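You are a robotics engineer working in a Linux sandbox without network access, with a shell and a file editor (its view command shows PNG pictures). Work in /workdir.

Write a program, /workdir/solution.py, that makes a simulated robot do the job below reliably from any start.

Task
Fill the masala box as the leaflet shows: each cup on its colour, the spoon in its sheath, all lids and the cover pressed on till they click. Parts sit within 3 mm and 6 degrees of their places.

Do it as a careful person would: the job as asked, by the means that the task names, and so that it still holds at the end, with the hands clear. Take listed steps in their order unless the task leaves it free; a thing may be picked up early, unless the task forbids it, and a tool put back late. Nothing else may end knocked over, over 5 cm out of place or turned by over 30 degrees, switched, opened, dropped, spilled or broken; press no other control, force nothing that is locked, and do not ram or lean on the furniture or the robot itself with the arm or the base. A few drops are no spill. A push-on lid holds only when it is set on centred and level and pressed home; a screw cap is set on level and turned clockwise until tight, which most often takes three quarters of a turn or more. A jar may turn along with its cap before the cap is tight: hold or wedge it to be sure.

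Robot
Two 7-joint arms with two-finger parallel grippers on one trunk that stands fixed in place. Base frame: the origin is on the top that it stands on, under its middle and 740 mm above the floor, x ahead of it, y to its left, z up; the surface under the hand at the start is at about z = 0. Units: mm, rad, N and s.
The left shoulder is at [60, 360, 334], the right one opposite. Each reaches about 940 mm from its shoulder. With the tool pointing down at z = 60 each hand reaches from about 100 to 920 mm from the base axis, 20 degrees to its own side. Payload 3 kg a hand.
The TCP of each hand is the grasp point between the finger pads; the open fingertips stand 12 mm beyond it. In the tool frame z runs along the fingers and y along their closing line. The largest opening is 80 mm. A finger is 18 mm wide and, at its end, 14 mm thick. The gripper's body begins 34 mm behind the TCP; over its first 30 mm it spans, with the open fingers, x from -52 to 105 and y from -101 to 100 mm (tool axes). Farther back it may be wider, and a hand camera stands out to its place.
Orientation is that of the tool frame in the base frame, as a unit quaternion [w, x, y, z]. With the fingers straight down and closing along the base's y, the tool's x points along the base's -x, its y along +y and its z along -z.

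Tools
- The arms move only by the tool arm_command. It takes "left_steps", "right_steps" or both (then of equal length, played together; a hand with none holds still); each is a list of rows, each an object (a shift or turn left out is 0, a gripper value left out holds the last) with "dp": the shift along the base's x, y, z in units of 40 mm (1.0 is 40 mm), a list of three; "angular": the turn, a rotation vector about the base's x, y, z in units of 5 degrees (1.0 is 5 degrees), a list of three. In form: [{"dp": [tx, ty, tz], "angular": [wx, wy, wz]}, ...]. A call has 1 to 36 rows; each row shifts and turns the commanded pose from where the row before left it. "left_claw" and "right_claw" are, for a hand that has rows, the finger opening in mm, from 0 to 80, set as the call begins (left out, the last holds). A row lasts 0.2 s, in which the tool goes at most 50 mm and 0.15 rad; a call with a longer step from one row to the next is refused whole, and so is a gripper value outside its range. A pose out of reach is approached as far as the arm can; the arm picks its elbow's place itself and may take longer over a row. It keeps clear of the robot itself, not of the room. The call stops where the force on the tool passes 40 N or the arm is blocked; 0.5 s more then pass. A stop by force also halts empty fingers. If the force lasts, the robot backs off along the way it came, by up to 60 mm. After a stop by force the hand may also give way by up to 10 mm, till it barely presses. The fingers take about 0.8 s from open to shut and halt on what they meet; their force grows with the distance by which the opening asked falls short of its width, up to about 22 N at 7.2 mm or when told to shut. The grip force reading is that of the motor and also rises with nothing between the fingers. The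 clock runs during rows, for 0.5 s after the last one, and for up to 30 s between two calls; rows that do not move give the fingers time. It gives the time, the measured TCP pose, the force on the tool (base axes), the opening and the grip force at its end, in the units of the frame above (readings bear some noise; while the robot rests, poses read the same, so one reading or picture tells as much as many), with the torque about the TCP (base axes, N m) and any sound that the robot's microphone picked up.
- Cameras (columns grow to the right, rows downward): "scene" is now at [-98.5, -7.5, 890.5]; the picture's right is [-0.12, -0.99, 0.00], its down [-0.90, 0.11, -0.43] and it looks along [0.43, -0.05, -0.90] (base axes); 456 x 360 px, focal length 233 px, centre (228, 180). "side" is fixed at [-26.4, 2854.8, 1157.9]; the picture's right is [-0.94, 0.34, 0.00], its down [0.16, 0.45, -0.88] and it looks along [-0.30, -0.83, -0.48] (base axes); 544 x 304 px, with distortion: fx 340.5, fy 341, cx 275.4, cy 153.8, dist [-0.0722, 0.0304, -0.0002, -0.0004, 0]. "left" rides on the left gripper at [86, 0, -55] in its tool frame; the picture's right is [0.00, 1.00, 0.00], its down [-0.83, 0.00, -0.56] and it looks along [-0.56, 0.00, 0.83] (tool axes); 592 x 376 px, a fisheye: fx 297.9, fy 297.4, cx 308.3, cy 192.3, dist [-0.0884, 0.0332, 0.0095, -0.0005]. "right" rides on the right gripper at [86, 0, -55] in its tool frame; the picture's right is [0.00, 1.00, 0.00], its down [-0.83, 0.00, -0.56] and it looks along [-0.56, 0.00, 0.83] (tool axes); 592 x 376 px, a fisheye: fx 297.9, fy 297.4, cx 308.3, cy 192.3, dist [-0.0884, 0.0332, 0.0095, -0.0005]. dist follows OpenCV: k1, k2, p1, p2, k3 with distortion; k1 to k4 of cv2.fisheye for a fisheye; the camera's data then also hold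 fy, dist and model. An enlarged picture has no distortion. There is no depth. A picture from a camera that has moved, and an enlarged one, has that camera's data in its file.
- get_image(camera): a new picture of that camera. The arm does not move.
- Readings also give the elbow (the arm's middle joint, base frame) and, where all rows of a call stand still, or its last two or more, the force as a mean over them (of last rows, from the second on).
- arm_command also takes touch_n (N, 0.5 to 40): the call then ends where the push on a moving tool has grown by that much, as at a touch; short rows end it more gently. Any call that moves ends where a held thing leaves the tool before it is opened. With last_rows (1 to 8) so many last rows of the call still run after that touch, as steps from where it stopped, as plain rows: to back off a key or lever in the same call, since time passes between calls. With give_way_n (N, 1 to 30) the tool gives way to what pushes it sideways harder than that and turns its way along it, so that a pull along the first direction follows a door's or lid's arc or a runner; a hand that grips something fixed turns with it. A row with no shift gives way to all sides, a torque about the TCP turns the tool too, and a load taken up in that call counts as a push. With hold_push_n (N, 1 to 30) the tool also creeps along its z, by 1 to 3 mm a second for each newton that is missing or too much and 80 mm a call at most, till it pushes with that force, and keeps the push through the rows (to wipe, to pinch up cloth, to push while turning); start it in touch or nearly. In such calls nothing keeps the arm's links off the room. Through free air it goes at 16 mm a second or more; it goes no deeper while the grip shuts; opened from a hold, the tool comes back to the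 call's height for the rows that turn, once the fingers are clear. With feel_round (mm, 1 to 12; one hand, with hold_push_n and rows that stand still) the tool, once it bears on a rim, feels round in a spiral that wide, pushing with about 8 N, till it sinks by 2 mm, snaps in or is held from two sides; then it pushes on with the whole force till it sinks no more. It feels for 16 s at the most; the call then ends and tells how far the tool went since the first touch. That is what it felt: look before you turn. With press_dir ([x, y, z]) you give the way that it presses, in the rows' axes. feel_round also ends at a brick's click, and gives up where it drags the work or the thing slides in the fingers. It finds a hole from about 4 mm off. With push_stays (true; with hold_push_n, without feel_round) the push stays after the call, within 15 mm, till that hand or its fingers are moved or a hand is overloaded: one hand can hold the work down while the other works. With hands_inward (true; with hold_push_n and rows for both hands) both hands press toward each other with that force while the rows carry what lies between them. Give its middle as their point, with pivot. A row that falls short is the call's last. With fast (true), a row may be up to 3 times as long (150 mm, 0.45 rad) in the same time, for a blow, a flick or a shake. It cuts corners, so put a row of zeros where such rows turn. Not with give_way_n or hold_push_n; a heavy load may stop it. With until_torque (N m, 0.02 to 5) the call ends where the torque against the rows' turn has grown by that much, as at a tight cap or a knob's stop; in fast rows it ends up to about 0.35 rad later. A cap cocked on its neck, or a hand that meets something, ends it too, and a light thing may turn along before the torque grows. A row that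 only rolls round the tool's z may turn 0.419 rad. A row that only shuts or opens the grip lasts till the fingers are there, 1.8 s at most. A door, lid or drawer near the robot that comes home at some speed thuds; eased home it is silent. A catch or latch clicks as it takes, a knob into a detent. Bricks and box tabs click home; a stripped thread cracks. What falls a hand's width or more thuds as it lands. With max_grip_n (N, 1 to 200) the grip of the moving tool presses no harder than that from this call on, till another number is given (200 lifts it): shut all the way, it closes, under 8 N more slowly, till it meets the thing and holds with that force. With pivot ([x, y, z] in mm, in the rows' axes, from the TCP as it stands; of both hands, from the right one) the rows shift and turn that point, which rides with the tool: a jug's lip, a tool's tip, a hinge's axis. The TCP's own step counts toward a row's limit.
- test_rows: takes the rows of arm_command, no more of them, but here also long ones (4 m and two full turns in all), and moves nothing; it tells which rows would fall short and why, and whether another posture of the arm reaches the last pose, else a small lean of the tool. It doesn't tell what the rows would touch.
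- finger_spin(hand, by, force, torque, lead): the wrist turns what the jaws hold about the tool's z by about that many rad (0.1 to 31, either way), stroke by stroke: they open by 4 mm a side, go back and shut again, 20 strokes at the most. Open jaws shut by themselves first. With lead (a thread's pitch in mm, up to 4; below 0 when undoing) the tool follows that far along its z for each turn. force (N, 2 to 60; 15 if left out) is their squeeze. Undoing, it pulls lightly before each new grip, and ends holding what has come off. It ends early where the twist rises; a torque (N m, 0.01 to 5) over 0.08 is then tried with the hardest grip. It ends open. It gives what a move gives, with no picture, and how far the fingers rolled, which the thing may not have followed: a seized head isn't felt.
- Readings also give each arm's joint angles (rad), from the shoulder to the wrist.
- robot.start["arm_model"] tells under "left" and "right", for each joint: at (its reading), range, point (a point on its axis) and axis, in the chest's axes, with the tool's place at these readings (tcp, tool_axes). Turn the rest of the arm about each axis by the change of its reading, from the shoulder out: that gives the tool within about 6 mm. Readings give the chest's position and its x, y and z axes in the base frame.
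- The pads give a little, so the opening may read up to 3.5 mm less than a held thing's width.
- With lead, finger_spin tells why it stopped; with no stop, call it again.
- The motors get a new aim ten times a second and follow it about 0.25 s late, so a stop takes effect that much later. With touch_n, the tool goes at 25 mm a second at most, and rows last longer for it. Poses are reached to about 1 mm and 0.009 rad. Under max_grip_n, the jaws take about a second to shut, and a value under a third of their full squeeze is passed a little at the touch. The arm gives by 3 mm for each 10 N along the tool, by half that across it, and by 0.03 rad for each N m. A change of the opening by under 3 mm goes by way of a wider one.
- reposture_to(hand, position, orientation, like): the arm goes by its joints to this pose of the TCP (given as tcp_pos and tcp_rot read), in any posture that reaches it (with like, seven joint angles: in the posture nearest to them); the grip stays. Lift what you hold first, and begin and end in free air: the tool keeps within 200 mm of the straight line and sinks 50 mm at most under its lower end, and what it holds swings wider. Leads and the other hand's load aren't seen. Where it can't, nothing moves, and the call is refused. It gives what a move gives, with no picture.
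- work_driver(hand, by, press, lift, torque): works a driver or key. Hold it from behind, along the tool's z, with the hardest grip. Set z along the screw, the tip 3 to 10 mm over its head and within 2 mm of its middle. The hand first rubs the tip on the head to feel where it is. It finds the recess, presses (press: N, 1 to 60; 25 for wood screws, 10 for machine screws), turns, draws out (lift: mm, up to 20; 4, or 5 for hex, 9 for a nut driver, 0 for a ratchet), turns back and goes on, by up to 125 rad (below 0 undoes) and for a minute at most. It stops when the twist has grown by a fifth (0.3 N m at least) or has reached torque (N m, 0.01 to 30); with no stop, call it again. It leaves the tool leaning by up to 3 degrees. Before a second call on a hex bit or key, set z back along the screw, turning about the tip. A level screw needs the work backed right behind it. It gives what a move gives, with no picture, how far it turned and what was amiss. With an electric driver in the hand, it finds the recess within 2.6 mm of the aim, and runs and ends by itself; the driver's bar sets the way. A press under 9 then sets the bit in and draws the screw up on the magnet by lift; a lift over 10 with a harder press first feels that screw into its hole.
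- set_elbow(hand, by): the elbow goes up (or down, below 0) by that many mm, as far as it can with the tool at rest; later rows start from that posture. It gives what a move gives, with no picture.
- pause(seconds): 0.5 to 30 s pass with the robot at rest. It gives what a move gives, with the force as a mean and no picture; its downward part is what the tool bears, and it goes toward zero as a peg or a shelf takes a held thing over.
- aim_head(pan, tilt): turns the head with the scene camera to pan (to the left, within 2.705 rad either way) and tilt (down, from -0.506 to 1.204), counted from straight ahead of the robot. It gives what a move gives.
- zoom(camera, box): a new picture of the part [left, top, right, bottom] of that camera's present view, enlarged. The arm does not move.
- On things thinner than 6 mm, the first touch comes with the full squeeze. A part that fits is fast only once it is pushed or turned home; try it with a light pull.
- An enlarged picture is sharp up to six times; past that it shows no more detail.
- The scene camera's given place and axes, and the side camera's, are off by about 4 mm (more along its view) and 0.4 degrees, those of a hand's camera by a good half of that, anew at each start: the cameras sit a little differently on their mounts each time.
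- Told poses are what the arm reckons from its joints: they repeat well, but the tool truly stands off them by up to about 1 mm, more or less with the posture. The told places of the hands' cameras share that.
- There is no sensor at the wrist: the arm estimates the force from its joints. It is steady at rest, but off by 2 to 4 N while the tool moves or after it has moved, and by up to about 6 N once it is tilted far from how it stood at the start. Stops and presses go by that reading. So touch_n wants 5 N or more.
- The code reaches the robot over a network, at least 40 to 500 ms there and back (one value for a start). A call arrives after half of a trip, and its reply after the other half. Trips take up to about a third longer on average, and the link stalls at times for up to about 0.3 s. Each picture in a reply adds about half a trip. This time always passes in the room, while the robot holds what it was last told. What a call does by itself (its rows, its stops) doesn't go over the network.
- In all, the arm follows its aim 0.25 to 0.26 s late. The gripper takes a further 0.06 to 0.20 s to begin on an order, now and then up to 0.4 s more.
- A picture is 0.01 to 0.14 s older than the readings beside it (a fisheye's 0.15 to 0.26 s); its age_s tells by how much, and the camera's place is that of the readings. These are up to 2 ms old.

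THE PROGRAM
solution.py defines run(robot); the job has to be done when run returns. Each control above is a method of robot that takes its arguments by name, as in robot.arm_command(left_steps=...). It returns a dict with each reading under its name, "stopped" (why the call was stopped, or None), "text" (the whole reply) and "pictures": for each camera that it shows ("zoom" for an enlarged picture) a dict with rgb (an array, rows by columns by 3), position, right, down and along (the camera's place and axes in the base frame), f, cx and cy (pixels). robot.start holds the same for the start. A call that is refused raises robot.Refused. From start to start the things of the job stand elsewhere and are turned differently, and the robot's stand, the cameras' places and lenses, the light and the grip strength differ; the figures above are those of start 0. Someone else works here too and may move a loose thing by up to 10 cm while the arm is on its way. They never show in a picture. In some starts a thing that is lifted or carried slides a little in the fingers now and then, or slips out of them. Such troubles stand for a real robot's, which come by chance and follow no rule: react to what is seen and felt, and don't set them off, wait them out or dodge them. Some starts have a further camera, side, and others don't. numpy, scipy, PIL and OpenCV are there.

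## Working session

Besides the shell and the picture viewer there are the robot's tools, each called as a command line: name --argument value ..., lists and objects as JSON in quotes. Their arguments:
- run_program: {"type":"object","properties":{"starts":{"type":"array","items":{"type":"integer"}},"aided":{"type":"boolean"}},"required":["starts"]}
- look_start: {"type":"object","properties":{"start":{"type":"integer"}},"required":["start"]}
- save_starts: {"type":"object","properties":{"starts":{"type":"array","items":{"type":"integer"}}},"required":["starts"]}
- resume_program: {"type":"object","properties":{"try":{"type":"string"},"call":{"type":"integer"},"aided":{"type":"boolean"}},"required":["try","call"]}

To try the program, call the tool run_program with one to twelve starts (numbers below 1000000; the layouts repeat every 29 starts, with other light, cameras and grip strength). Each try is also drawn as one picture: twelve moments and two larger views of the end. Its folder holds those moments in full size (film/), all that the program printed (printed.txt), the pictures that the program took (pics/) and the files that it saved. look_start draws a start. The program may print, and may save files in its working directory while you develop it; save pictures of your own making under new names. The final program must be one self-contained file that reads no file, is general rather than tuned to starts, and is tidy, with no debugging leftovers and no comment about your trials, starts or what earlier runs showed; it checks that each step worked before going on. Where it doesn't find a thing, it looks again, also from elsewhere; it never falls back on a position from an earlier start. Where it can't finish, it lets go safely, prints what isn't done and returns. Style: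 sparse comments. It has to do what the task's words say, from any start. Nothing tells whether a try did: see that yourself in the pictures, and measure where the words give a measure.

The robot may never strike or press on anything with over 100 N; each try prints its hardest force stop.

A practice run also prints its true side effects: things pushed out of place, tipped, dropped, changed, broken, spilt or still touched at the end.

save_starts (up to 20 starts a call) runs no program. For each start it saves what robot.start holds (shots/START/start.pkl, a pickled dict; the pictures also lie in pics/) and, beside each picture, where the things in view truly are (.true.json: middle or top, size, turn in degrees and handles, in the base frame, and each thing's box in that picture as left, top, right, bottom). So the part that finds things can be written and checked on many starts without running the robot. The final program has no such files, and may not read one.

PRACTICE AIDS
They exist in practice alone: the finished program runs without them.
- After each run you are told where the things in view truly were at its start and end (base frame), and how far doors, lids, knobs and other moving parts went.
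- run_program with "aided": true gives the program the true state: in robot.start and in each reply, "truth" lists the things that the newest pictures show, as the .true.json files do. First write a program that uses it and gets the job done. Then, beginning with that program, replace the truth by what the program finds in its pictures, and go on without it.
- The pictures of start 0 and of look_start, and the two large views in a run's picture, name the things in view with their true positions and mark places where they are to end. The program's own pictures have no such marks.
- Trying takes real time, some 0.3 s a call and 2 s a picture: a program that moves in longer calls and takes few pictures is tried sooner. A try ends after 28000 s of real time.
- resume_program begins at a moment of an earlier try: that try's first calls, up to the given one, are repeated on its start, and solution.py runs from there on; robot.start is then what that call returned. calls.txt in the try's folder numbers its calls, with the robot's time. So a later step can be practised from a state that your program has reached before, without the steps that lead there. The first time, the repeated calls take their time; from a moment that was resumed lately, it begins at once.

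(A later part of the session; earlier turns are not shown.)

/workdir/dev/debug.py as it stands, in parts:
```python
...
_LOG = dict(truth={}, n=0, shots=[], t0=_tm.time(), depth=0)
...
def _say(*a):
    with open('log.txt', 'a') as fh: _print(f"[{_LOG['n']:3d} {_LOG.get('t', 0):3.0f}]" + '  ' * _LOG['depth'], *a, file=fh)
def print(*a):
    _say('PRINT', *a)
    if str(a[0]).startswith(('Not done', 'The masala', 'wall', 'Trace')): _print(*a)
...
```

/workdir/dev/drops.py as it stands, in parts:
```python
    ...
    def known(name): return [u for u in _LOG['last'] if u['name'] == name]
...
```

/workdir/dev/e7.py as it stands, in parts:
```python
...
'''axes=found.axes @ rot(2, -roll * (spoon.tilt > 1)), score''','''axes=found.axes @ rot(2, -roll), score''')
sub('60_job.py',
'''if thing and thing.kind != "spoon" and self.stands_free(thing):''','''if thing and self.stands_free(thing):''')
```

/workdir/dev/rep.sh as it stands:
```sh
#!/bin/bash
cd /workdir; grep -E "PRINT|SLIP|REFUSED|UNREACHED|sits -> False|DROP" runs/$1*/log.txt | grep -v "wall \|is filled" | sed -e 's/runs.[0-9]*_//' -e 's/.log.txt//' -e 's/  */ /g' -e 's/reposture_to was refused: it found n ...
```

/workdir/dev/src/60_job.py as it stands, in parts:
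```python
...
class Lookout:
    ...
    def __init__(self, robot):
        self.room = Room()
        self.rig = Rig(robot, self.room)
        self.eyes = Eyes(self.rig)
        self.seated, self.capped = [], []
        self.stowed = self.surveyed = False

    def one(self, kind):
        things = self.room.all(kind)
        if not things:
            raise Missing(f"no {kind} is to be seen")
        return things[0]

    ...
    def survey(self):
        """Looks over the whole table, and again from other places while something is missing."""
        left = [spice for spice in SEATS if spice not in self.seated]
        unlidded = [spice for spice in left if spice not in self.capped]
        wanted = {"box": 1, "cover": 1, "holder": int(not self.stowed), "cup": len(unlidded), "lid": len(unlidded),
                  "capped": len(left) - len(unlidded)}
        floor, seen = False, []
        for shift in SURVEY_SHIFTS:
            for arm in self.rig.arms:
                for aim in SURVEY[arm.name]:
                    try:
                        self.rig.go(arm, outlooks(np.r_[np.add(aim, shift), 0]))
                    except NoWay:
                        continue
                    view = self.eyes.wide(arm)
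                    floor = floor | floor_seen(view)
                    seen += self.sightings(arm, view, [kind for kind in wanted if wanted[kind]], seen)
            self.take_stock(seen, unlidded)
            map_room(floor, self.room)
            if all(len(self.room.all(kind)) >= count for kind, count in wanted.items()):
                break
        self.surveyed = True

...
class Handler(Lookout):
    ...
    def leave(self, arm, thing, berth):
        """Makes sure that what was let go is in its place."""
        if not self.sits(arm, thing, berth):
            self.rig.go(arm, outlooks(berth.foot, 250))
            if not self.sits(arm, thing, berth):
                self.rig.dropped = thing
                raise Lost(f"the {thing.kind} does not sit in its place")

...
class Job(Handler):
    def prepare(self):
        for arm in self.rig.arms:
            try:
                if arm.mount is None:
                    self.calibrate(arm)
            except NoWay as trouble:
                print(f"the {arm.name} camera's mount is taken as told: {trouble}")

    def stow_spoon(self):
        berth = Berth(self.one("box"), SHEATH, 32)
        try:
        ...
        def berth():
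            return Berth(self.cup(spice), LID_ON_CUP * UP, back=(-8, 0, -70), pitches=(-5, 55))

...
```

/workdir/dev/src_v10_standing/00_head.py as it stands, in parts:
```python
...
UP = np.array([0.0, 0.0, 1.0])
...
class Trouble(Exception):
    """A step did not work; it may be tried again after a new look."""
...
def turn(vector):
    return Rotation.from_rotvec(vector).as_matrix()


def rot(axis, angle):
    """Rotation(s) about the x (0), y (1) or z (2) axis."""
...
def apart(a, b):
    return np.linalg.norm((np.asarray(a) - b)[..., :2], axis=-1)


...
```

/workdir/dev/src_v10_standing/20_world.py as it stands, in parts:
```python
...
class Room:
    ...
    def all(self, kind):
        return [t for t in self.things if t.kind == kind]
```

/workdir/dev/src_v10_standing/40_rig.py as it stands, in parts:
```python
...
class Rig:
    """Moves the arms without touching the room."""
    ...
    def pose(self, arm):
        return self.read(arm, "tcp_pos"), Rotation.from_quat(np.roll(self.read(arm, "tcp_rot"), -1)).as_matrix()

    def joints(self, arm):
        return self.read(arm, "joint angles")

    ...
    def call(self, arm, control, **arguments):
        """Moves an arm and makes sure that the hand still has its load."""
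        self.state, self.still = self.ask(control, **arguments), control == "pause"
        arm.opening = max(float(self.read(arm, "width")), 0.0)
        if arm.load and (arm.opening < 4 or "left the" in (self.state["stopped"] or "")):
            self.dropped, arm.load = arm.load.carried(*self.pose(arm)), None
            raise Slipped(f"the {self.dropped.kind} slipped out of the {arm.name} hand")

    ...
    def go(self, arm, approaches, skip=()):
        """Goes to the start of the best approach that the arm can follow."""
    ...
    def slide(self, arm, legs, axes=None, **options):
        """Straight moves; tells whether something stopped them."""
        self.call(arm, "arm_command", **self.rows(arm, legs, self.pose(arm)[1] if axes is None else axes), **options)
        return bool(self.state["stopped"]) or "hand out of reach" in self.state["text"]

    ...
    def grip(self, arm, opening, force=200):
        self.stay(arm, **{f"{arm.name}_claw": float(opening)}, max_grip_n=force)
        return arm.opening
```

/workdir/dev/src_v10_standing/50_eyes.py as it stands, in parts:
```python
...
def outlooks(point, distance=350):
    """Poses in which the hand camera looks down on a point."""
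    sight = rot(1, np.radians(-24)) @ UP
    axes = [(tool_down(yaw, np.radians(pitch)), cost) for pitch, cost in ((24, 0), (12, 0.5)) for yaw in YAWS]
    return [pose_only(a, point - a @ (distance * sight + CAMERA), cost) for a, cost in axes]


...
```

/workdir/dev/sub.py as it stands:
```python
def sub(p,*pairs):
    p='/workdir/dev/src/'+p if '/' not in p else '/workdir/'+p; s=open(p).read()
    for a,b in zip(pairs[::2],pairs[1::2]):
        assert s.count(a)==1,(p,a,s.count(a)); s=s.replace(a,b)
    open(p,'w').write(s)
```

View /workdir/dev/a.png

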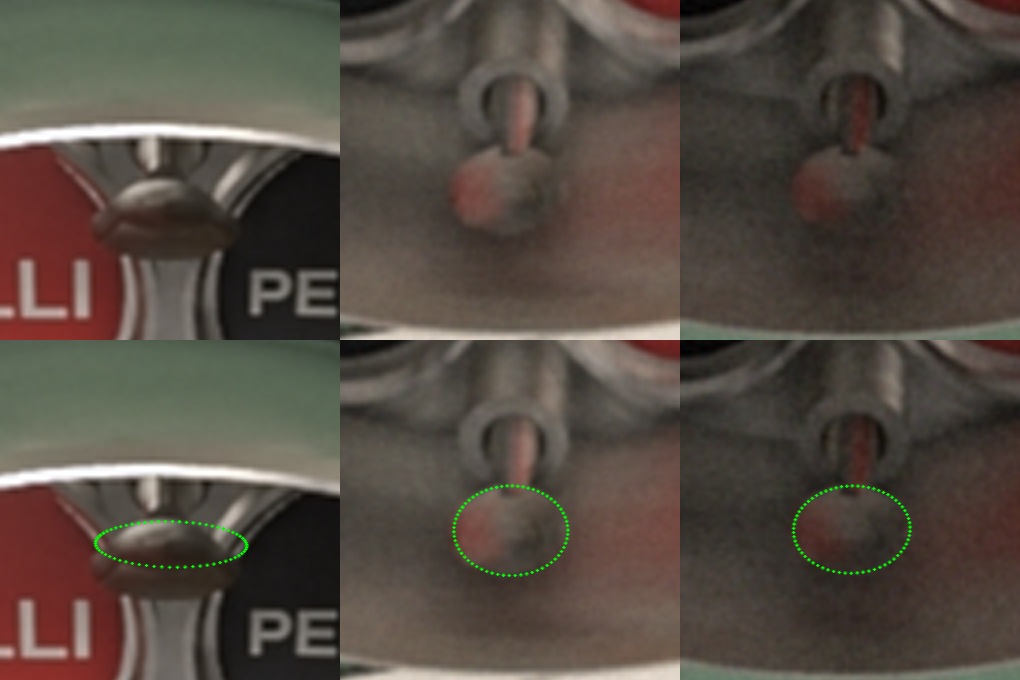

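```bash
cd /workdir; python - <<'E'
import sys; sys.path.insert(0,'/workdir/dev')
from sub import sub
sub('60_job.py','self.rig.go(arm, outlooks(berth.foot, 250))','self.rig.go(arm, outlooks(berth.on.pos, 250))')
E
grep -n -A22 "survey ->" runs/036_start4005/log.txt | cut -c1-110 | grep -v "measure\|lower\|grip\|pick\|choose\|sits\|set_in"; grep -n "survey\|PRINT" runs/036_start4005/log.txt | cut -c1-150; grep -H "survey ->" runs/03[46]*/log.txt | sed -e 's/runs.//' -e 's/.log.txt//' -e 's/survey.*//' | tr '\n' ' '
```

```text
2:[153 204] survey -> None 
3-        <box [ 348.2 -158.5   -1.4] t0.0 y-81.3 s0.87>
4-        <cover [ 466.7 -510.5   12.5] t1.3 s0.82>
5-        <cup turmeric [158.3 -99.3   0.1] t0.0 s0.84>
6-        <cup pepper [312.6 314.4   1. ] t18.2 s0.75>
7-        <cup cardamom [541.6 177.7   2.6] t18.4 s0.77>
8-        <cup chilli [443.6 153.4   0.5] t0.0 s0.68>
9-        <cup fenugreek [559.5 259.6  -0.2] t0.0 s0.63>
10-        <cup coriander [475.  269.5  -0. ] t0.0 s0.58>
11-        <cup salt [388.5  71.9   0.4] t0.0 s0.58>
12-        <lid [245.7 202.4   0.5] t0.0 s0.79>
13-        <lid [ 292.4 -616.3    2.7] t12.9 s0.79>
14-        <lid [ 156.9 -550.7   -0.5] t0.0 s0.73>
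15-        <lid [ 149.1 -261.1   -0.4] t0.0 s0.72>
16-        <lid [177.3  34.4  -0.5] t0.0 s0.64>
17-        <holder [252.   44.7  12. ] t0.0 s0.71>
18-        <spoon [252.   44.7  12. ] t0.0 y0.0 s0.71> -795.0 745.0 [ 545. -360.   75.]
19-[165 226] calibrate -> None left [ 4.5  0.3 -6.7] [0.7 1.8 0.2]
20-[177 248] calibrate -> None right [-1.3  1.5 -1.4] [-0.1 -1.8 -0.1]
--
149:[452 678] survey -> None 
150-        <box [ 349.  -156.    -1.6] t0.0 y-81.6 s0.79>
151-        <cover [ 464.2 -507.6   13.3] t0.3 s0.82>
152-        <cup fenugreek [558.7 263.9   0.3] t0.0 s0.76>
153-        <cup coriander [470.8 270.3  12.2] t0.0 s0.73>
154-        <lid [150.8 232.8  -0.4] t0.0 s0.74>
155-        <lid [218.8 344.9  -2.8] t4.0 s0.69>
156-        <holder [252.   44.7  12. ] t0.0 s0.71> -790.0 745.0 [ 545. -365.   75.]
157-[452 678] fill (fenugreek)
158-[456 689]   inspect -> None left <cup fenugreek [558.7 265.3   0.4] t0.0 s0.77>
163-[464 704]     ! test_rows  ["right hand would fall short: row 4 (row 4: the arm would meet the robot's bod
164-[464 704]     UNREACHED right way [220.7 345.1  26.9] lean 30 yaw -10 [0.55, 1.25, 1.0, 1.24, -0.4, 1.15, 
165-[464 704] PRINT fenugreek cup capped and seated: the right arm cannot get there
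166-[464 704] clear_hands ()
167-[465 707] survey ()
168:[510 770] survey -> None 
169-        <box [ 349.2 -156.2   -1.6] t0.0 y-81.5 s0.79>
170-        <cover [ 464.  -507.5   13.3] t0.3 s0.82>
171-        <cup fenugreek [558.8 264.2   0.2] t0.0 s0.77>
172-        <cup coriander [470.8 270.6  12.2] t0.0 s0.74>
173-        <lid [218.8 344.9  -2.9] t4.1 s0.70>
174-        <lid [151.  233.   -0.3] t0.0 s0.75>
175-        <holder [252.   44.7  12. ] t0.0 s0.71> -790.0 740.0 [ 545. -365.   75.]
176-[510 770] fill (fenugreek)
177-[514 780]   inspect -> None left <cup fenugreek [558.4 265.3   0.3] t0.0 s0.79>
183-[525 801]   press_on (right, B<cup fenugreek [558.4 265.3   0.3] t0.0 s0.79>, 13)
186-[533 811]     ! arm_command stopped in row 11 (right hand): TOUCH; the com ['heard: snap']
188-[534 813]   put_down (right)
1:[  0   0] survey ()
2:[153 204] survey -> None 
146:[408 619] PRINT fenugreek cup capped and seated: no lid is to be seen
148:[408 619] survey ()
149:[452 678] survey -> None 
165:[464 704] PRINT fenugreek cup capped and seated: the right arm cannot get there
167:[465 707] survey ()
168:[510 770] survey -> None 
238:[621 944] PRINT The masala box is filled and closed.
239:[621 944] PRINT wall 1321 cpu 165 calls 621 rss 191
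034_start3001:[ 74  78]  034_start3002:[165 216]  034_start3003:[ 65  78]  034_start3003:[161 213]  034_start3003:[263 349]  034_start3003:[370 498]  034_start3003:[476 653]  034_start3003:[579 786]  034_start3003:[683 921]  034_start3003:[783 1049]  034_start3003:[884 1189]  034_start3003:[987 1322]  034_start3004:[ 55  90]  034_start3005:[ 72  86]  034_start3006:[ 69  96]  034_start3007:[ 66  78]  034_start3008:[ 71  78]  034_start3009:[ 67  73]  034_start3010:[ 60  74]  034_start3011:[ 65  70]  034_start3012:[104 147]  034_start3012:[448 714]  036_start3003:[ 65  81]  036_start3003:[285 425]  036_start4001:[ 65  89]  036_start4002:[ 59  92]  036_start4002:[278 499]  036_start4002:[474 854]  036_start4003:[ 62  72]  036_start4004:[ 70  98]  036_start4005:[153 204]  036_start4005:[452 678]  036_start4005:[510 770]  036_start4006:[ 61  97]  036_start4007:[ 67  74]  036_start4007:[415 599]  036_start4008:[ 65 101]  036_start4009:[ 64  83]  036_start4010:[ 60  76]  036_start4011:[ 62  81]  036_start4011:[325 516]  
```

```bash
cd /workdir; python - <<'E'
import sys; sys.path.insert(0,'/workdir/dev')
from sub import sub
sub('60_job.py','self.stowed = self.surveyed = False','self.stowed = self.surveyed = self.all_seen = False',
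'''            if all(len(self.room.all(kind)) >= count for kind, count in wanted.items()):
                break
''','''            self.all_seen = all(len(self.room.all(kind)) >= count for kind, count in wanted.items())
            if self.all_seen:
                break
''',
'''                print(f"the {arm.name} camera's mount is taken as told: {trouble}")
''','''                print(f"the {arm.name} camera's mount is taken as told: {trouble}")
        # What was missed may show now that the mounts are known.
        self.surveyed = self.all_seen
''')
E
cat > dev/inject_path.py <<'E'
_PLAN = {}
_repose0 = Rig.repose
def _repose2(self, arm, goal, halvings=2):
    load, R, job = arm.load, _LOG['R'], _LOG['job']
    tag = load and not load.fallen and _PLAN.pop((load.kind, len(job.seated)), None)
    if not tag: return _repose0(self, arm, goal, halvings)
    q = self.joints(arm)
    _repose0(self, arm, q + (goal - q) * R.uniform(0.1, 1))
    tcp, axes = self.pose(arm)
    self.slide(arm, [(tcp + (8 if load.kind == 'cover' else 3) * UP, 20)], turn(rot(2, R.uniform(0, 7))[:, 0] * R.uniform(0.03, 0.1 if load.kind == 'cover' else 0.25)) @ axes)
    _say('DROP', load.kind, 'path', self.pose(arm)[0], 'box', apart(self.pose(arm)[0], job.one('box').pos).round())
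    self.grip(arm, 45); self.call(arm, 'pause', seconds=2)
    self.grip(arm, 0)
    raise Trouble('injection failed')
Rig.repose = _repose2
_run1 = run
def run(robot):
    R = _LOG['R'] = np.random.default_rng(int(abs(robot.start['left_tcp_pos'][0]) * 100 + abs(robot.start['right_tcp_pos'][1]) * 77))
    k = R.permutation(7)
    _PLAN.update({('lid', k[0]): 1, ('lid', k[1]): 1, ('capped', k[2]): 1, ('capped', k[3]): 1, ('cover', 7): 1})
    _say('PLAN', [(a, int(b)) for a, b in _PLAN])
    _run1(robot)
E
dev/build.sh debug dev/inject_path.py
```

```text
1991 lines
```

run_program --starts '[601,602,603,604,605,606,607,608,609,610,611,612]' --aided true

```text
start 601: the program ran to its end; ended at 1280 s after 762 calls; force stops 0; side effects: none; picture: runs/037_start601/film.png
truly, at the start (base frame, mm): masala box middle [400.0, -158.0, 33.0], turned -87.0 degrees; salt cup middle [406.0, 190.0, 31.0], turned -13.0 degrees; turmeric cup middle [580.0, 214.0, 19.0], turned 179.0 degrees; pepper cup middle [170.0, 230.0, 19.0], turned -51.0 degrees; chilli cup middle [229.0, 149.0, 31.0], turned -95.0 degrees; cardamom cup middle [566.0, 293.0, 19.0], turned 5.0 degrees; coriander cup middle [225.0, 337.0, 19.0], turned 33.0 degrees; fenugreek cup middle [460.0, 97.0, 31.0], turned 80.0 degrees; spice spoon middle [252.0, 45.0, 41.0], turned -90.0 degrees; cup lid middle [261.0, 233.0, 24.0], turned -123.0 degrees; cup lid middle [440.0, 336.0, 12.0], turned 100.0 degrees; cup lid middle [570.0, 117.0, 12.0], turned 87.0 degrees; cup lid middle [401.0, 18.0, 24.0], turned 77.0 degrees; cup lid middle [213.0, -40.0, 12.0], turned 171.0 degrees; cup lid middle [207.0, -308.0, 19.0], turned -162.0 degrees; window cover middle [424.0, -494.0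, 30.0], turned -76.0 degrees
truly, at the end (base frame, mm): masala box middle [401.0, -157.0, 33.0], turned -87.0 degrees; salt cup middle [401.0, -158.0, 23.0], turned 50.0 degrees; turmeric cup middle [404.0, -221.0, 23.0], turned 62.0 degrees; pepper cup middle [458.0, -187.0, 23.0], turned -78.0 degrees; chilli cup middle [455.0, -123.0, 23.0], turned -153.0 degrees; cardamom cup middle [398.0, -94.0, 23.0], turned 97.0 degrees; coriander cup middle [344.0, -127.0, 23.0], turned -2.0 degrees; fenugreek cup middle [347.0, -192.0, 23.0], turned 112.0 degrees; spice spoon middle [486.0, -154.0, 33.0], turned -88.0 degrees; cup lid middle [458.0, -187.0, 46.0], turned 169.0 degrees; cup lid middle [401.0, -158.0, 46.0], turned -175.0 degrees; cup lid middle [404.0, -221.0, 46.0], turned -60.0 degrees; cup lid middle [455.0, -123.0, 46.0], turned 49.0 degrees; cup lid middle [398.0, -94.0, 46.0], turned -51.0 degrees; cup lid middle [344.0, -127.0, 46.0], turned 126.0 degrees; cup lid middle [347.0, -192.0, 46.0], turned -161.0 degrees
The masala box is filled and closed.
wall 2407 cpu 222 calls 762 rss 288

start 602: the program ran to its end; ended at 1314 s after 876 calls; force stops 0; side effects: none; picture: runs/037_start602/film.png
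truly, at the start (base frame, mm): masala box middle [372.0, -245.0, 33.0], turned -90.0 degrees; salt cup middle [447.0, -104.0, 26.0], turned 84.0 degrees; turmeric cup middle [177.0, 199.0, 19.0], turned -16.0 degrees; pepper cup middle [327.0, -73.0, 31.0], turned 170.0 degrees; chilli cup middle [437.0, 96.0, 31.0], turned 103.0 degrees; cardamom cup middle [521.0, 188.0, 31.0], turned 32.0 degrees; coriander cup middle [576.0, 78.0, 19.0], turned -70.0 degrees; fenugreek cup middle [165.0, -269.0, 19.0], turned -134.0 degrees; spice spoon middle [252.0, -55.0, 41.0], turned -90.0 degrees; cup lid middle [329.0, 155.0, 24.0], turned -90.0 degrees; cup lid middle [281.0, 251.0, 12.0], turned -64.0 degrees; cup lid middle [166.0, -86.0, 12.0], turned -167.0 degrees; cup lid middle [257.0, 18.0, 24.0], turned -62.0 degrees; cup lid middle [308.0, -390.0, 21.0], turned -94.0 degrees; window cover middle [418.0, -545.0, 30.0], turned -90.0 degrees; masala leaflet middle [648.0, -304.0, 133.0], turned -89.0 degrees
truly, at the end (base frame, mm): masala box middle [372.0, -245.0, 33.0], turned -90.0 degrees; salt cup middle [372.0, -245.0, 23.0], turned 84.0 degrees; turmeric cup middle [372.0, -309.0, 23.0], turned 65.0 degrees; pepper cup middle [427.0, -277.0, 23.0], turned 19.0 degrees; chilli cup middle [427.0, -213.0, 23.0], turned -27.0 degrees; cardamom cup middle [372.0, -182.0, 23.0], turned -141.0 degrees; coriander cup middle [316.0, -213.0, 23.0], turned -180.0 degrees; fenugreek cup middle [317.0, -277.0, 23.0], turned 15.0 degrees; spice spoon middle [457.0, -245.0, 33.0], turned -90.0 degrees; cup lid middle [427.0, -277.0, 46.0], turned -54.0 degrees; cup lid middle [372.0, -182.0, 46.0], turned 83.0 degrees; cup lid middle [427.0, -213.0, 46.0], turned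 83.0 degrees; cup lid middle [372.0, -245.0, 46.0], turned -163.0 degrees; cup lid middle [317.0, -277.0, 46.0], turned 43.0 degrees; cup lid middle [316.0, -213.0, 46.0], turned 46.0 degrees; cup lid middle [372.0, -309.0, 46.0], turned -147.0 degrees
The masala box is filled and closed.
wall 2655 cpu 267 calls 873 rss 288

start 603: the program ran to its end; ended at 1353 s after 862 calls; force stops 0; side effects: none; picture: runs/037_start603/film.png
truly, at the start (base frame, mm): masala box middle [390.0, -72.0, 33.0], turned -88.0 degrees; salt cup middle [501.0, 418.0, 25.0], turned -54.0 degrees; turmeric cup middle [383.0, 175.0, 31.0], turned 42.0 degrees; pepper cup middle [497.0, 121.0, 31.0], turned 83.0 degrees; chilli cup middle [239.0, 440.0, 19.0], turned 90.0 degrees; cardamom cup middle [571.0, 325.0, 19.0], turned 1.0 degrees; coriander cup middle [373.0, 451.0, 19.0], turned -135.0 degrees; fenugreek cup middle [169.0, 257.0, 19.0], turned 169.0 degrees; cup lid middle [415.0, 310.0, 24.0], turned 178.0 degrees; cup lid middle [329.0, 277.0, 24.0], turned -90.0 degrees; cup lid middle [265.0, 361.0, 24.0], turned 81.0 degrees; cup lid middle [252.0, 265.0, 24.0], turned -90.0 degrees; cup lid middle [185.0, -233.0, 18.0], turned -77.0 degrees; cup lid middle [207.0, -58.0, 12.0], turned 128.0 degrees; cup lid middle [266.0, -403.0, 24.0], turned 26.0 degrees; window cover middle [472.0, -419.0, 30.0], turned -80.0 degrees
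truly, at the end (base frame, mm): masala box middle [390.0, -72.0, 33.0], turned -88.0 degrees; salt cup middle [390.0, -72.0, 23.0], turned -124.0 degrees; turmeric cup middle [391.0, -136.0, 23.0], turned 74.0 degrees; pepper cup middle [447.0, -102.0, 23.0], turned -78.0 degrees; chilli cup middle [444.0, -38.0, 23.0], turned -64.0 degrees; cardamom cup middle [388.0, -8.0, 23.0], turned -88.0 degrees; coriander cup middle [334.0, -41.0, 23.0], turned 175.0 degrees; fenugreek cup middle [336.0, -105.0, 23.0], turned 161.0 degrees; spice spoon middle [475.0, -69.0, 33.0], turned -89.0 degrees; cup lid middle [390.0, -72.0, 46.0], turned 57.0 degrees; cup lid middle [444.0, -38.0, 46.0], turned -174.0 degrees; cup lid middle [391.0, -136.0, 46.0], turned 123.0 degrees; cup lid middle [388.0, -8.0, 46.0], turned 179.0 degrees; cup lid middle [336.0, -105.0, 46.0], turned -134.0 degrees; cup lid middle [447.0, -102.0, 46.0], turned -32.0 degrees; cup lid middle [334.0, -41.0, 46.0], turned -23.0 degrees
The masala box is filled and closed.
wall 2567 cpu 269 calls 862 rss 283

start 604: the program ran to its end; ended at 1529 s after 902 calls; force stops 0; side effects: none; picture: runs/037_start604/film.png
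truly, at the start (base frame, mm): masala box middle [419.0, -226.0, 33.0], turned 81.0 degrees; salt cup middle [465.0, 45.0, 31.0], turned 117.0 degrees; turmeric cup middle [288.0, -3.0, 31.0], turned -7.0 degrees; pepper cup middle [580.0, 64.0, 19.0], turned -22.0 degrees; chilli cup middle [385.0, 246.0, 19.0], turned 139.0 degrees; cardamom cup middle [264.0, 214.0, 26.0], turned 148.0 degrees; coriander cup middle [490.0, 224.0, 25.0], turned -79.0 degrees; fenugreek cup middle [199.0, 50.0, 25.0], turned 123.0 degrees; spice spoon middle [252.0, -55.0, 41.0], turned -90.0 degrees; cup lid middle [583.0, 149.0, 12.0], turned 22.0 degrees; cup lid middle [329.0, 77.0, 24.0], turned -90.0 degrees; cup lid middle [165.0, -121.0, 12.0], turned 81.0 degrees; cup lid middle [192.0, -231.0, 12.0], turned -7.0 degrees; cup lid middle [479.0, -391.0, 21.0], turned 105.0 degrees; cup lid middle [250.0, -339.0, 12.0], turned 35.0 degrees; cup lid middle [232.0, -699.0, 19.0], turned 144.0 degrees
truly, at the end (base frame, mm): masala box middle [422.0, -226.0, 33.0], turned 81.0 degrees; salt cup middle [422.0, -227.0, 23.0], turned 58.0 degrees; turmeric cup middle [432.0, -163.0, 23.0], turned -26.0 degrees; pepper cup middle [372.0, -186.0, 23.0], turned -23.0 degrees; chilli cup middle [363.0, -249.0, 23.0], turned 151.0 degrees; cardamom cup middle [412.0, -290.0, 23.0], turned 27.0 degrees; coriander cup middle [472.0, -267.0, 23.0], turned 81.0 degrees; fenugreek cup middle [481.0, -203.0, 23.0], turned 6.0 degrees; spice spoon middle [338.0, -212.0, 33.0], turned 81.0 degrees; cup lid middle [422.0, -227.0, 46.0], turned -36.0 degrees; cup lid middle [363.0, -249.0, 46.0], turned -118.0 degrees; cup lid middle [372.0, -186.0, 46.0], turned 160.0 degrees; cup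 lid middle [432.0, -163.0, 46.0], turned 174.0 degrees; cup lid middle [472.0, -267.0, 46.0], turned -77.0 degrees; cup lid middle [481.0, -203.0, 46.0], turned 45.0 degrees; cup lid middle [412.0, -290.0, 46.0], turned 13.0 degrees
The masala box is filled and closed.
wall 2820 cpu 282 calls 902 rss 290

start 605: the program ran to its end; ended at 1433 s after 884 calls; force stops 0; side effects: none; picture: runs/037_start605/film.png
truly, at the start (base frame, mm): masala box middle [394.0, -231.0, 33.0], turned -97.0 degrees; salt cup middle [459.0, 50.0, 31.0], turned -158.0 degrees; turmeric cup middle [163.0, 8.0, 19.0], turned 69.0 degrees; pepper cup middle [419.0, -43.0, 31.0], turned 1.0 degrees; chilli cup middle [526.0, 180.0, 31.0], turned 122.0 degrees; cardamom cup middle [572.0, 25.0, 19.0], turned 112.0 degrees; coriander cup middle [325.0, -43.0, 31.0], turned -140.0 degrees; fenugreek cup middle [284.0, 74.0, 31.0], turned 9.0 degrees; spice spoon middle [252.0, -55.0, 41.0], turned -90.0 degrees; cup lid middle [429.0, 247.0, 12.0], turned 159.0 degrees; cup lid middle [332.0, 233.0, 12.0], turned -76.0 degrees; cup lid middle [184.0, 179.0, 12.0], turned 92.0 degrees; cup lid middle [215.0, -134.0, 12.0], turned -39.0 degrees; cup lid middle [179.0, -292.0, 12.0], turned -158.0 degrees; cup lid middle [252.0, -402.0, 24.0], turned -47.0 degrees; cup lid middle [169.0, -652.0, 12.0], turned 50.0 degrees
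truly, at the end (base frame, mm): masala box middle [394.0, -231.0, 33.0], turned -97.0 degrees; salt cup middle [394.0, -232.0, 23.0], turned -146.0 degrees; turmeric cup middle [163.0, 8.0, 19.0], turned 69.0 degrees; pepper cup middle [419.0, -43.0, 31.0], turned 1.0 degrees; chilli cup middle [720.0, -70.0, 36.0], turned -28.0 degrees; cardamom cup middle [379.0, 130.0, 31.0], turned -19.0 degrees; coriander cup middle [325.0, -43.0, 31.0], turned -140.0 degrees; fenugreek cup middle [284.0, 74.0, 31.0], turned 9.0 degrees; spice spoon middle [479.0, -243.0, 33.0], turned -97.0 degrees; cup lid middle [493.0, 141.0, 25.0], turned 161.0 degrees; cup lid middle [720.0, -58.0, 16.0], turned -39.0 degrees; cup lid middle [184.0, 179.0, 12.0], turned 92.0 degrees; cup lid middle [394.0, -232.0, 46.0], turned -17.0 degrees; cup lid middle [179.0, -292.0, 12.0], turned -158.0 degrees; cup lid middle [252.0, -402.0, 24.0], turned -47.0 degrees; cup lid middle [169.0, -652.0, 12.0], turned 50.0 degrees
Not done: chilli cup capped and seated; pepper cup capped and seated; cardamom cup capped and seated; turmeric cup capped and seated; fenugreek cup capped and seated; coriander cup capped and seated; cover pressed on
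wall 3078 cpu 544 calls 884 rss 285

start 606: the program ran to its end; ended at 1268 s after 811 calls; force stops 0; side effects: none; picture: runs/037_start606/film.png
truly, at the start (base frame, mm): masala box middle [403.0, -165.0, 33.0], turned -96.0 degrees; salt cup middle [487.0, 21.0, 31.0], turned 142.0 degrees; turmeric cup middle [571.0, 169.0, 19.0], turned -178.0 degrees; pepper cup middle [418.0, 181.0, 31.0], turned 129.0 degrees; chilli cup middle [161.0, 227.0, 19.0], turned 7.0 degrees; cardamom cup middle [419.0, 340.0, 19.0], turned 57.0 degrees; coriander cup middle [333.0, 243.0, 31.0], turned -105.0 degrees; fenugreek cup middle [166.0, 154.0, 19.0], turned 169.0 degrees; cup lid middle [267.0, 354.0, 12.0], turned -42.0 degrees; cup lid middle [216.0, -55.0, 12.0], turned 20.0 degrees; cup lid middle [571.0, 292.0, 12.0], turned 21.0 degrees; cup lid middle [176.0, 35.0, 12.0], turned -174.0 degrees; cup lid middle [207.0, -343.0, 21.0], turned -94.0 degrees; window cover middle [418.0, -445.0, 30.0], turned -90.0 degrees; masala leaflet middle [642.0, -145.0, 133.0], turned -90.0 degrees; spice board middle [372.0, 155.0, 16.0], turned -90.0 degrees
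truly, at the end (base frame, mm): masala box middle [404.0, -165.0, 33.0], turned -96.0 degrees; salt cup middle [404.0, -165.0, 23.0], turned 137.0 degrees; turmeric cup middle [397.0, -229.0, 23.0], turned 97.0 degrees; pepper cup middle [456.0, -203.0, 23.0], turned -56.0 degrees; chilli cup middle [462.0, -139.0, 23.0], turned -90.0 degrees; cardamom cup middle [410.0, -102.0, 23.0], turned -41.0 degrees; coriander cup middle [352.0, -127.0, 23.0], turned -161.0 degrees; fenugreek cup middle [346.0, -191.0, 23.0], turned -167.0 degrees; spice spoon middle [488.0, -175.0, 33.0], turned -96.0 degrees; cup lid middle [397.0, -229.0, 46.0], turned 12.0 degrees; cup lid middle [456.0, -203.0, 46.0], turned -105.0 degrees; cup lid middle [404.0, -165.0, 46.0], turned 5.0 degrees; cup lid middle [410.0, -102.0, 46.0], turned 129.0 degrees; cup lid middle [352.0, -127.0, 46.0], turned 158.0 degrees; cup lid middle [346.0, -191.0, 46.0], turned -56.0 degrees; cup lid middle [462.0, -139.0, 46.0], turned 130.0 degrees
The masala box is filled and closed.
wall 2507 cpu 258 calls 811 rss 285

start 607: the program ran to its end; ended at 2230 s after 1290 calls; force stops 3, the hardest at 44 N; side effects: none; picture: runs/037_start607/film.png
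truly, at the start (base frame, mm): masala box middle [326.0, -191.0, 33.0], turned -93.0 degrees; salt cup middle [354.0, 64.0, 31.0], turned -4.0 degrees; turmeric cup middle [113.0, 42.0, 19.0], turned 68.0 degrees; pepper cup middle [269.0, 267.0, 26.0], turned -74.0 degrees; chilli cup middle [522.0, 113.0, 19.0], turned 12.0 degrees; cardamom cup middle [262.0, 5.0, 31.0], turned 53.0 degrees; coriander cup middle [120.0, 152.0, 19.0], turned -102.0 degrees; fenugreek cup middle [131.0, -117.0, 19.0], turned -32.0 degrees; spice spoon middle [202.0, -5.0, 41.0], turned -90.0 degrees; cup lid middle [357.0, 287.0, 12.0], turned -20.0 degrees; cup lid middle [508.0, 253.0, 12.0], turned -6.0 degrees; cup lid middle [181.0, 232.0, 23.0], turned -9.0 degrees; cup lid middle [275.0, 111.0, 24.0], turned -3.0 degrees; cup lid middle [147.0, -254.0, 12.0], turned -49.0 degrees; cup lid middle [156.0, -459.0, 23.0], turned -4.0 degrees; cup lid middle [383.0, -389.0, 24.0], turned 101.0 degrees
truly, at the end (base frame, mm): masala box middle [326.0, -191.0, 33.0], turned -93.0 degrees; salt cup middle [326.0, -192.0, 23.0], turned -17.0 degrees; turmeric cup middle [323.0, -256.0, 23.0], turned 134.0 degrees; pepper cup middle [380.0, -226.0, 23.0], turned -92.0 degrees; chilli cup middle [384.0, -163.0, 23.0], turned 19.0 degrees; cardamom cup middle [329.0, -128.0, 23.0], turned -15.0 degrees; coriander cup middle [120.0, 152.0, 19.0], turned -102.0 degrees; fenugreek cup middle [131.0, -117.0, 19.0], turned -32.0 degrees; spice spoon middle [411.0, -196.0, 33.0], turned -92.0 degrees; cup lid middle [380.0, -226.0, 46.0], turned -49.0 degrees; cup lid middle [326.0, -192.0, 46.0], turned 1.0 degrees; cup lid middle [329.0, -128.0, 46.0], turned 12.0 degrees; cup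 lid middle [384.0, -163.0, 46.0], turned 34.0 degrees; cup lid middle [279.0, -163.0, 17.0], turned 172.0 degrees; cup lid middle [323.0, -256.0, 46.0], turned 114.0 degrees; cup lid middle [328.0, 17.0, 25.0], turned 54.0 degrees
Not done: fenugreek cup capped and seated; coriander cup capped and seated; cover pressed on
wall 3980 cpu 705 calls 1290 rss 286

start 608: the program ran to its end; ended at 1523 s after 912 calls; force stops 0; side effects: none; picture: runs/037_start608/film.png
truly, at the start (base frame, mm): masala box middle [372.0, -145.0, 33.0], turned -90.0 degrees; salt cup middle [487.0, 55.0, 31.0], turned -90.0 degrees; turmeric cup middle [327.0, 20.0, 31.0], turned 169.0 degrees; pepper cup middle [467.0, 338.0, 19.0], turned 115.0 degrees; chilli cup middle [363.0, 111.0, 31.0], turned -104.0 degrees; cardamom cup middle [410.0, -8.0, 26.0], turned -71.0 degrees; coriander cup middle [312.0, 349.0, 19.0], turned -143.0 degrees; fenugreek cup middle [582.0, 176.0, 19.0], turned 17.0 degrees; spice spoon middle [252.0, 45.0, 41.0], turned -90.0 degrees; cup lid middle [161.0, 225.0, 12.0], turned -72.0 degrees; cup lid middle [185.0, 42.0, 12.0], turned -87.0 degrees; cup lid middle [221.0, 333.0, 12.0], turned 16.0 degrees; cup lid middle [270.0, 133.0, 24.0], turned 46.0 degrees; cup lid middle [205.0, -310.0, 22.0], turned -153.0 degrees; cup lid middle [204.0, -214.0, 12.0], turned -169.0 degrees; window cover middle [416.0, -420.0, 30.0], turned -88.0 degrees
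truly, at the end (base frame, mm): masala box middle [373.0, -147.0, 33.0], turned -90.0 degrees; salt cup middle [373.0, -147.0, 23.0], turned -61.0 degrees; turmeric cup middle [373.0, -211.0, 23.0], turned 100.0 degrees; pepper cup middle [428.0, -179.0, 23.0], turned -95.0 degrees; chilli cup middle [429.0, -115.0, 23.0], turned 146.0 degrees; cardamom cup middle [373.0, -83.0, 23.0], turned -52.0 degrees; coriander cup middle [318.0, -115.0, 23.0], turned -163.0 degrees; fenugreek cup middle [317.0, -178.0, 23.0], turned 68.0 degrees; spice spoon middle [458.0, -146.0, 33.0], turned -90.0 degrees; cup lid middle [373.0, -211.0, 46.0], turned -65.0 degrees; cup lid middle [428.0, -179.0, 46.0], turned 142.0 degrees; cup lid middle [317.0, -178.0, 46.0], turned 107.0 degrees; cup lid middle [373.0, -147.0, 46.0], turned 55.0 degrees; cup lid middle [318.0, -115.0, 46.0], turned 96.0 degrees; cup lid middle [429.0, -115.0, 46.0], turned 21.0 degrees; cup lid middle [373.0, -83.0, 46.0], turned 9.0 degrees
The masala box is filled and closed.
wall 2744 cpu 278 calls 912 rss 286

start 609: the program ran to its end; ended at 1335 s after 703 calls; force stops 0; side effects: none; picture: runs/037_start609/film.png
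truly, at the start (base frame, mm): masala box middle [401.0, -46.0, 33.0], turned -82.0 degrees; salt cup middle [408.0, 157.0, 31.0], turned 142.0 degrees; turmeric cup middle [322.0, 117.0, 31.0], turned -161.0 degrees; pepper cup middle [571.0, 282.0, 19.0], turned 77.0 degrees; chilli cup middle [408.0, 255.0, 31.0], turned -90.0 degrees; cardamom cup middle [431.0, 441.0, 19.0], turned -64.0 degrees; coriander cup middle [547.0, 368.0, 25.0], turned 149.0 degrees; fenugreek cup middle [322.0, 205.0, 31.0], turned 83.0 degrees; spice spoon middle [252.0, 145.0, 41.0], turned -90.0 degrees; cup lid middle [303.0, 391.0, 24.0], turned 31.0 degrees; cup lid middle [190.0, 155.0, 18.0], turned 155.0 degrees; cup lid middle [223.0, 56.0, 12.0], turned -163.0 degrees; cup lid middle [208.0, 300.0, 22.0], turned 88.0 degrees; cup lid middle [207.0, -427.0, 21.0], turned -1.0 degrees; cup lid middle [166.0, -251.0, 12.0], turned 110.0 degrees; window cover middle [384.0, -329.0, 30.0], turned -13.0 degrees
truly, at the end (base frame, mm): masala box middle [401.0, -46.0, 33.0], turned -82.0 degrees; salt cup middle [402.0, -46.0, 23.0], turned 130.0 degrees; turmeric cup middle [322.0, 117.0, 31.0], turned -161.0 degrees; pepper cup middle [450.0, -83.0, 34.0], turned 118.0 degrees; chilli cup middle [452.0, -7.0, 23.0], turned -14.0 degrees; cardamom cup middle [431.0, 441.0, 19.0], turned -64.0 degrees; coriander cup middle [547.0, 368.0, 25.0], turned 149.0 degrees; fenugreek cup middle [322.0, 205.0, 31.0], turned 83.0 degrees; spice spoon middle [485.0, -34.0, 33.0], turned -85.0 degrees; cup lid middle [442.0, -104.0, 42.0], turned 123.0 degrees; cup lid middle [452.0, -7.0, 46.0], turned -77.0 degrees; cup lid middle [402.0, -46.0, 46.0], turned -126.0 degrees;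 cup lid middle [208.0, 300.0, 22.0], turned 88.0 degrees; cup lid middle [207.0, -427.0, 21.0], turned -1.0 degrees; cup lid middle [255.0, -530.0, 12.0], turned -88.0 degrees; cup lid middle [166.0, -251.0, 12.0], turned 110.0 degrees
Not done: pepper cup capped and seated; cardamom cup capped and seated; turmeric cup capped and seated; fenugreek cup capped and seated; coriander cup capped and seated; cover pressed on
wall 2873 cpu 554 calls 700 rss 294

start 610: the program ran to its end; ended at 1451 s after 904 calls; force stops 0; side effects: none; picture: runs/037_start610/film.png
truly, at the start (base frame, mm): masala box middle [400.0, -150.0, 33.0], turned -100.0 degrees; salt cup middle [578.0, 185.0, 19.0], turned 142.0 degrees; turmeric cup middle [186.0, -54.0, 19.0], turned -1.0 degrees; pepper cup middle [363.0, 130.0, 31.0], turned 171.0 degrees; chilli cup middle [195.0, 23.0, 25.0], turned 81.0 degrees; cardamom cup middle [480.0, 286.0, 31.0], turned 14.0 degrees; coriander cup middle [173.0, 248.0, 19.0], turned 31.0 degrees; fenugreek cup middle [336.0, 35.0, 31.0], turned 171.0 degrees; spice spoon middle [252.0, 45.0, 41.0], turned -90.0 degrees; cup lid middle [466.0, 188.0, 24.0], turned -159.0 degrees; cup lid middle [369.0, 349.0, 12.0], turned 55.0 degrees; cup lid middle [332.0, 258.0, 24.0], turned -172.0 degrees; cup lid middle [218.0, 140.0, 24.0], turned -173.0 degrees; cup lid middle [221.0, -309.0, 20.0], turned -14.0 degrees; window cover middle [449.0, -546.0, 29.0], turned 54.0 degrees; masala leaflet middle [642.0, -145.0, 133.0], turned -90.0 degrees
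truly, at the end (base frame, mm): masala box middle [400.0, -150.0, 33.0], turned -100.0 degrees; salt cup middle [400.0, -150.0, 23.0], turned 141.0 degrees; turmeric cup middle [389.0, -213.0, 23.0], turned -11.0 degrees; pepper cup middle [449.0, -192.0, 23.0], turned 89.0 degrees; chilli cup middle [459.0, -128.0, 23.0], turned 70.0 degrees; cardamom cup middle [411.0, -87.0, 23.0], turned 104.0 degrees; coriander cup middle [351.0, -108.0, 23.0], turned 60.0 degrees; fenugreek cup middle [339.0, -171.0, 23.0], turned 131.0 degrees; spice spoon middle [483.0, -166.0, 33.0], turned -101.0 degrees; cup lid middle [400.0, -150.0, 46.0], turned -160.0 degrees; cup lid middle [449.0, -192.0, 46.0], turned 13.0 degrees; cup lid middle [459.0, -128.0, 46.0], turned -170.0 degrees; cup lid middle [411.0, -87.0, 46.0], turned 177.0 degrees; cup lid middle [351.0, -108.0, 46.0], turned -56.0 degrees; cup lid middle [339.0, -171.0, 46.0], turned 53.0 degrees; cup lid middle [389.0, -213.0, 46.0], turned -142.0 degrees
The masala box is filled and closed.
wall 2806 cpu 324 calls 904 rss 287

start 611: the program ran to its end; ended at 1513 s after 868 calls; force stops 0; side effects: none; picture: runs/037_start611/film.png
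truly, at the start (base frame, mm): masala box middle [363.0, -271.0, 33.0], turned -91.0 degrees; salt cup middle [172.0, 83.0, 19.0], turned 131.0 degrees; turmeric cup middle [345.0, -81.0, 31.0], turned 165.0 degrees; pepper cup middle [355.0, 249.0, 19.0], turned 70.0 degrees; chilli cup middle [230.0, 248.0, 19.0], turned 70.0 degrees; cardamom cup middle [509.0, 76.0, 31.0], turned 138.0 degrees; coriander cup middle [465.0, 219.0, 25.0], turned 173.0 degrees; fenugreek cup middle [324.0, 101.0, 31.0], turned -180.0 degrees; spice spoon middle [252.0, -55.0, 41.0], turned -90.0 degrees; cup lid middle [180.0, -42.0, 12.0], turned 65.0 degrees; cup lid middle [198.0, -173.0, 12.0], turned 163.0 degrees; cup lid middle [252.0, 155.0, 24.0], turned -90.0 degrees; cup lid middle [454.0, -20.0, 24.0], turned 8.0 degrees; cup lid middle [264.0, -499.0, 24.0], turned 99.0 degrees; cup lid middle [205.0, -291.0, 12.0], turned 158.0 degrees; cup lid middle [205.0, -637.0, 21.0], turned -26.0 degrees
truly, at the end (base frame, mm): masala box middle [363.0, -271.0, 33.0], turned -91.0 degrees; salt cup middle [363.0, -272.0, 23.0], turned -161.0 degrees; turmeric cup middle [362.0, -336.0, 23.0], turned 174.0 degrees; pepper cup middle [418.0, -305.0, 23.0], turned -131.0 degrees; chilli cup middle [419.0, -241.0, 23.0], turned -64.0 degrees; cardamom cup middle [365.0, -208.0, 23.0], turned 117.0 degrees; coriander cup middle [465.0, 219.0, 25.0], turned 173.0 degrees; fenugreek cup middle [491.0, -301.0, 33.0], turned -41.0 degrees; spice spoon middle [448.0, -273.0, 33.0], turned -91.0 degrees; cup lid middle [365.0, -208.0, 46.0], turned 66.0 degrees; cup lid middle [418.0, -305.0, 46.0], turned -159.0 degrees; cup lid middle [419.0, -241.0, 46.0], turned 56.0 degrees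; cup lid middle [363.0, -272.0, 46.0], turned -3.0 degrees; cup lid middle [495.0, -290.0, 13.0], turned -60.0 degrees; cup lid middle [205.0, -291.0, 12.0], turned 158.0 degrees; cup lid middle [362.0, -336.0, 46.0], turned -79.0 degrees
Not done: fenugreek cup capped and seated; coriander cup capped and seated; cover pressed on
wall 2984 cpu 429 calls 867 rss 292

start 612: the program ran to its end; ended at 1188 s after 769 calls; force stops 0; side effects: none; picture: runs/037_start612/film.png
truly, at the start (base frame, mm): masala box middle [349.0, -155.0, 33.0], turned -171.0 degrees; salt cup middle [387.0, 74.0, 31.0], turned 81.0 degrees; turmeric cup middle [160.0, -97.0, 19.0], turned -3.0 degrees; pepper cup middle [312.0, 320.0, 25.0], turned 24.0 degrees; chilli cup middle [441.0, 155.0, 31.0], turned -94.0 degrees; cardamom cup middle [546.0, 176.0, 25.0], turned 85.0 degrees; coriander cup middle [472.0, 270.0, 31.0], turned -35.0 degrees; fenugreek cup middle [560.0, 264.0, 19.0], turned -8.0 degrees; cup lid middle [176.0, 37.0, 12.0], turned 159.0 degrees; cup lid middle [153.0, 233.0, 12.0], turned 175.0 degrees; cup lid middle [221.0, 345.0, 12.0], turned 52.0 degrees; cup lid middle [245.0, 204.0, 24.0], turned 84.0 degrees; cup lid middle [152.0, -261.0, 12.0], turned 176.0 degrees; window cover middle [464.0, -507.0, 30.0], turned 169.0 degrees; masala leaflet middle [642.0, -145.0, 133.0], turned -90.0 degrees; spice board middle [372.0, 155.0, 16.0], turned -90.0 degrees
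truly, at the end (base frame, mm): masala box middle [352.0, -158.0, 33.0], turned -172.0 degrees; salt cup middle [352.0, -158.0, 23.0], turned 49.0 degrees; turmeric cup middle [289.0, -166.0, 23.0], turned 27.0 degrees; pepper cup middle [329.0, -217.0, 23.0], turned 40.0 degrees; chilli cup middle [391.0, -208.0, 23.0], turned -36.0 degrees; cardamom cup middle [415.0, -148.0, 23.0], turned -77.0 degrees; coriander cup middle [375.0, -99.0, 23.0], turned -88.0 degrees; fenugreek cup middle [313.0, -108.0, 23.0], turned -50.0 degrees; spice spoon middle [364.0, -241.0, 33.0], turned -171.0 degrees; cup lid middle [352.0, -158.0, 46.0], turned 137.0 degrees; cup lid middle [313.0, -108.0, 46.0], turned 122.0 degrees; cup lid middle [289.0, -166.0, 46.0], turned 131.0 degrees; cup lid middle [329.0, -217.0, 46.0], turned 58.0 degrees; cup lid middle [375.0, -99.0, 46.0], turned 45.0 degrees; cup lid middle [415.0, -148.0, 46.0], turned 96.0 degrees; cup lid middle [391.0, -208.0, 46.0], turned 75.0 degrees
The masala box is filled and closed.
wall 2308 cpu 232 calls 767 rss 286
```

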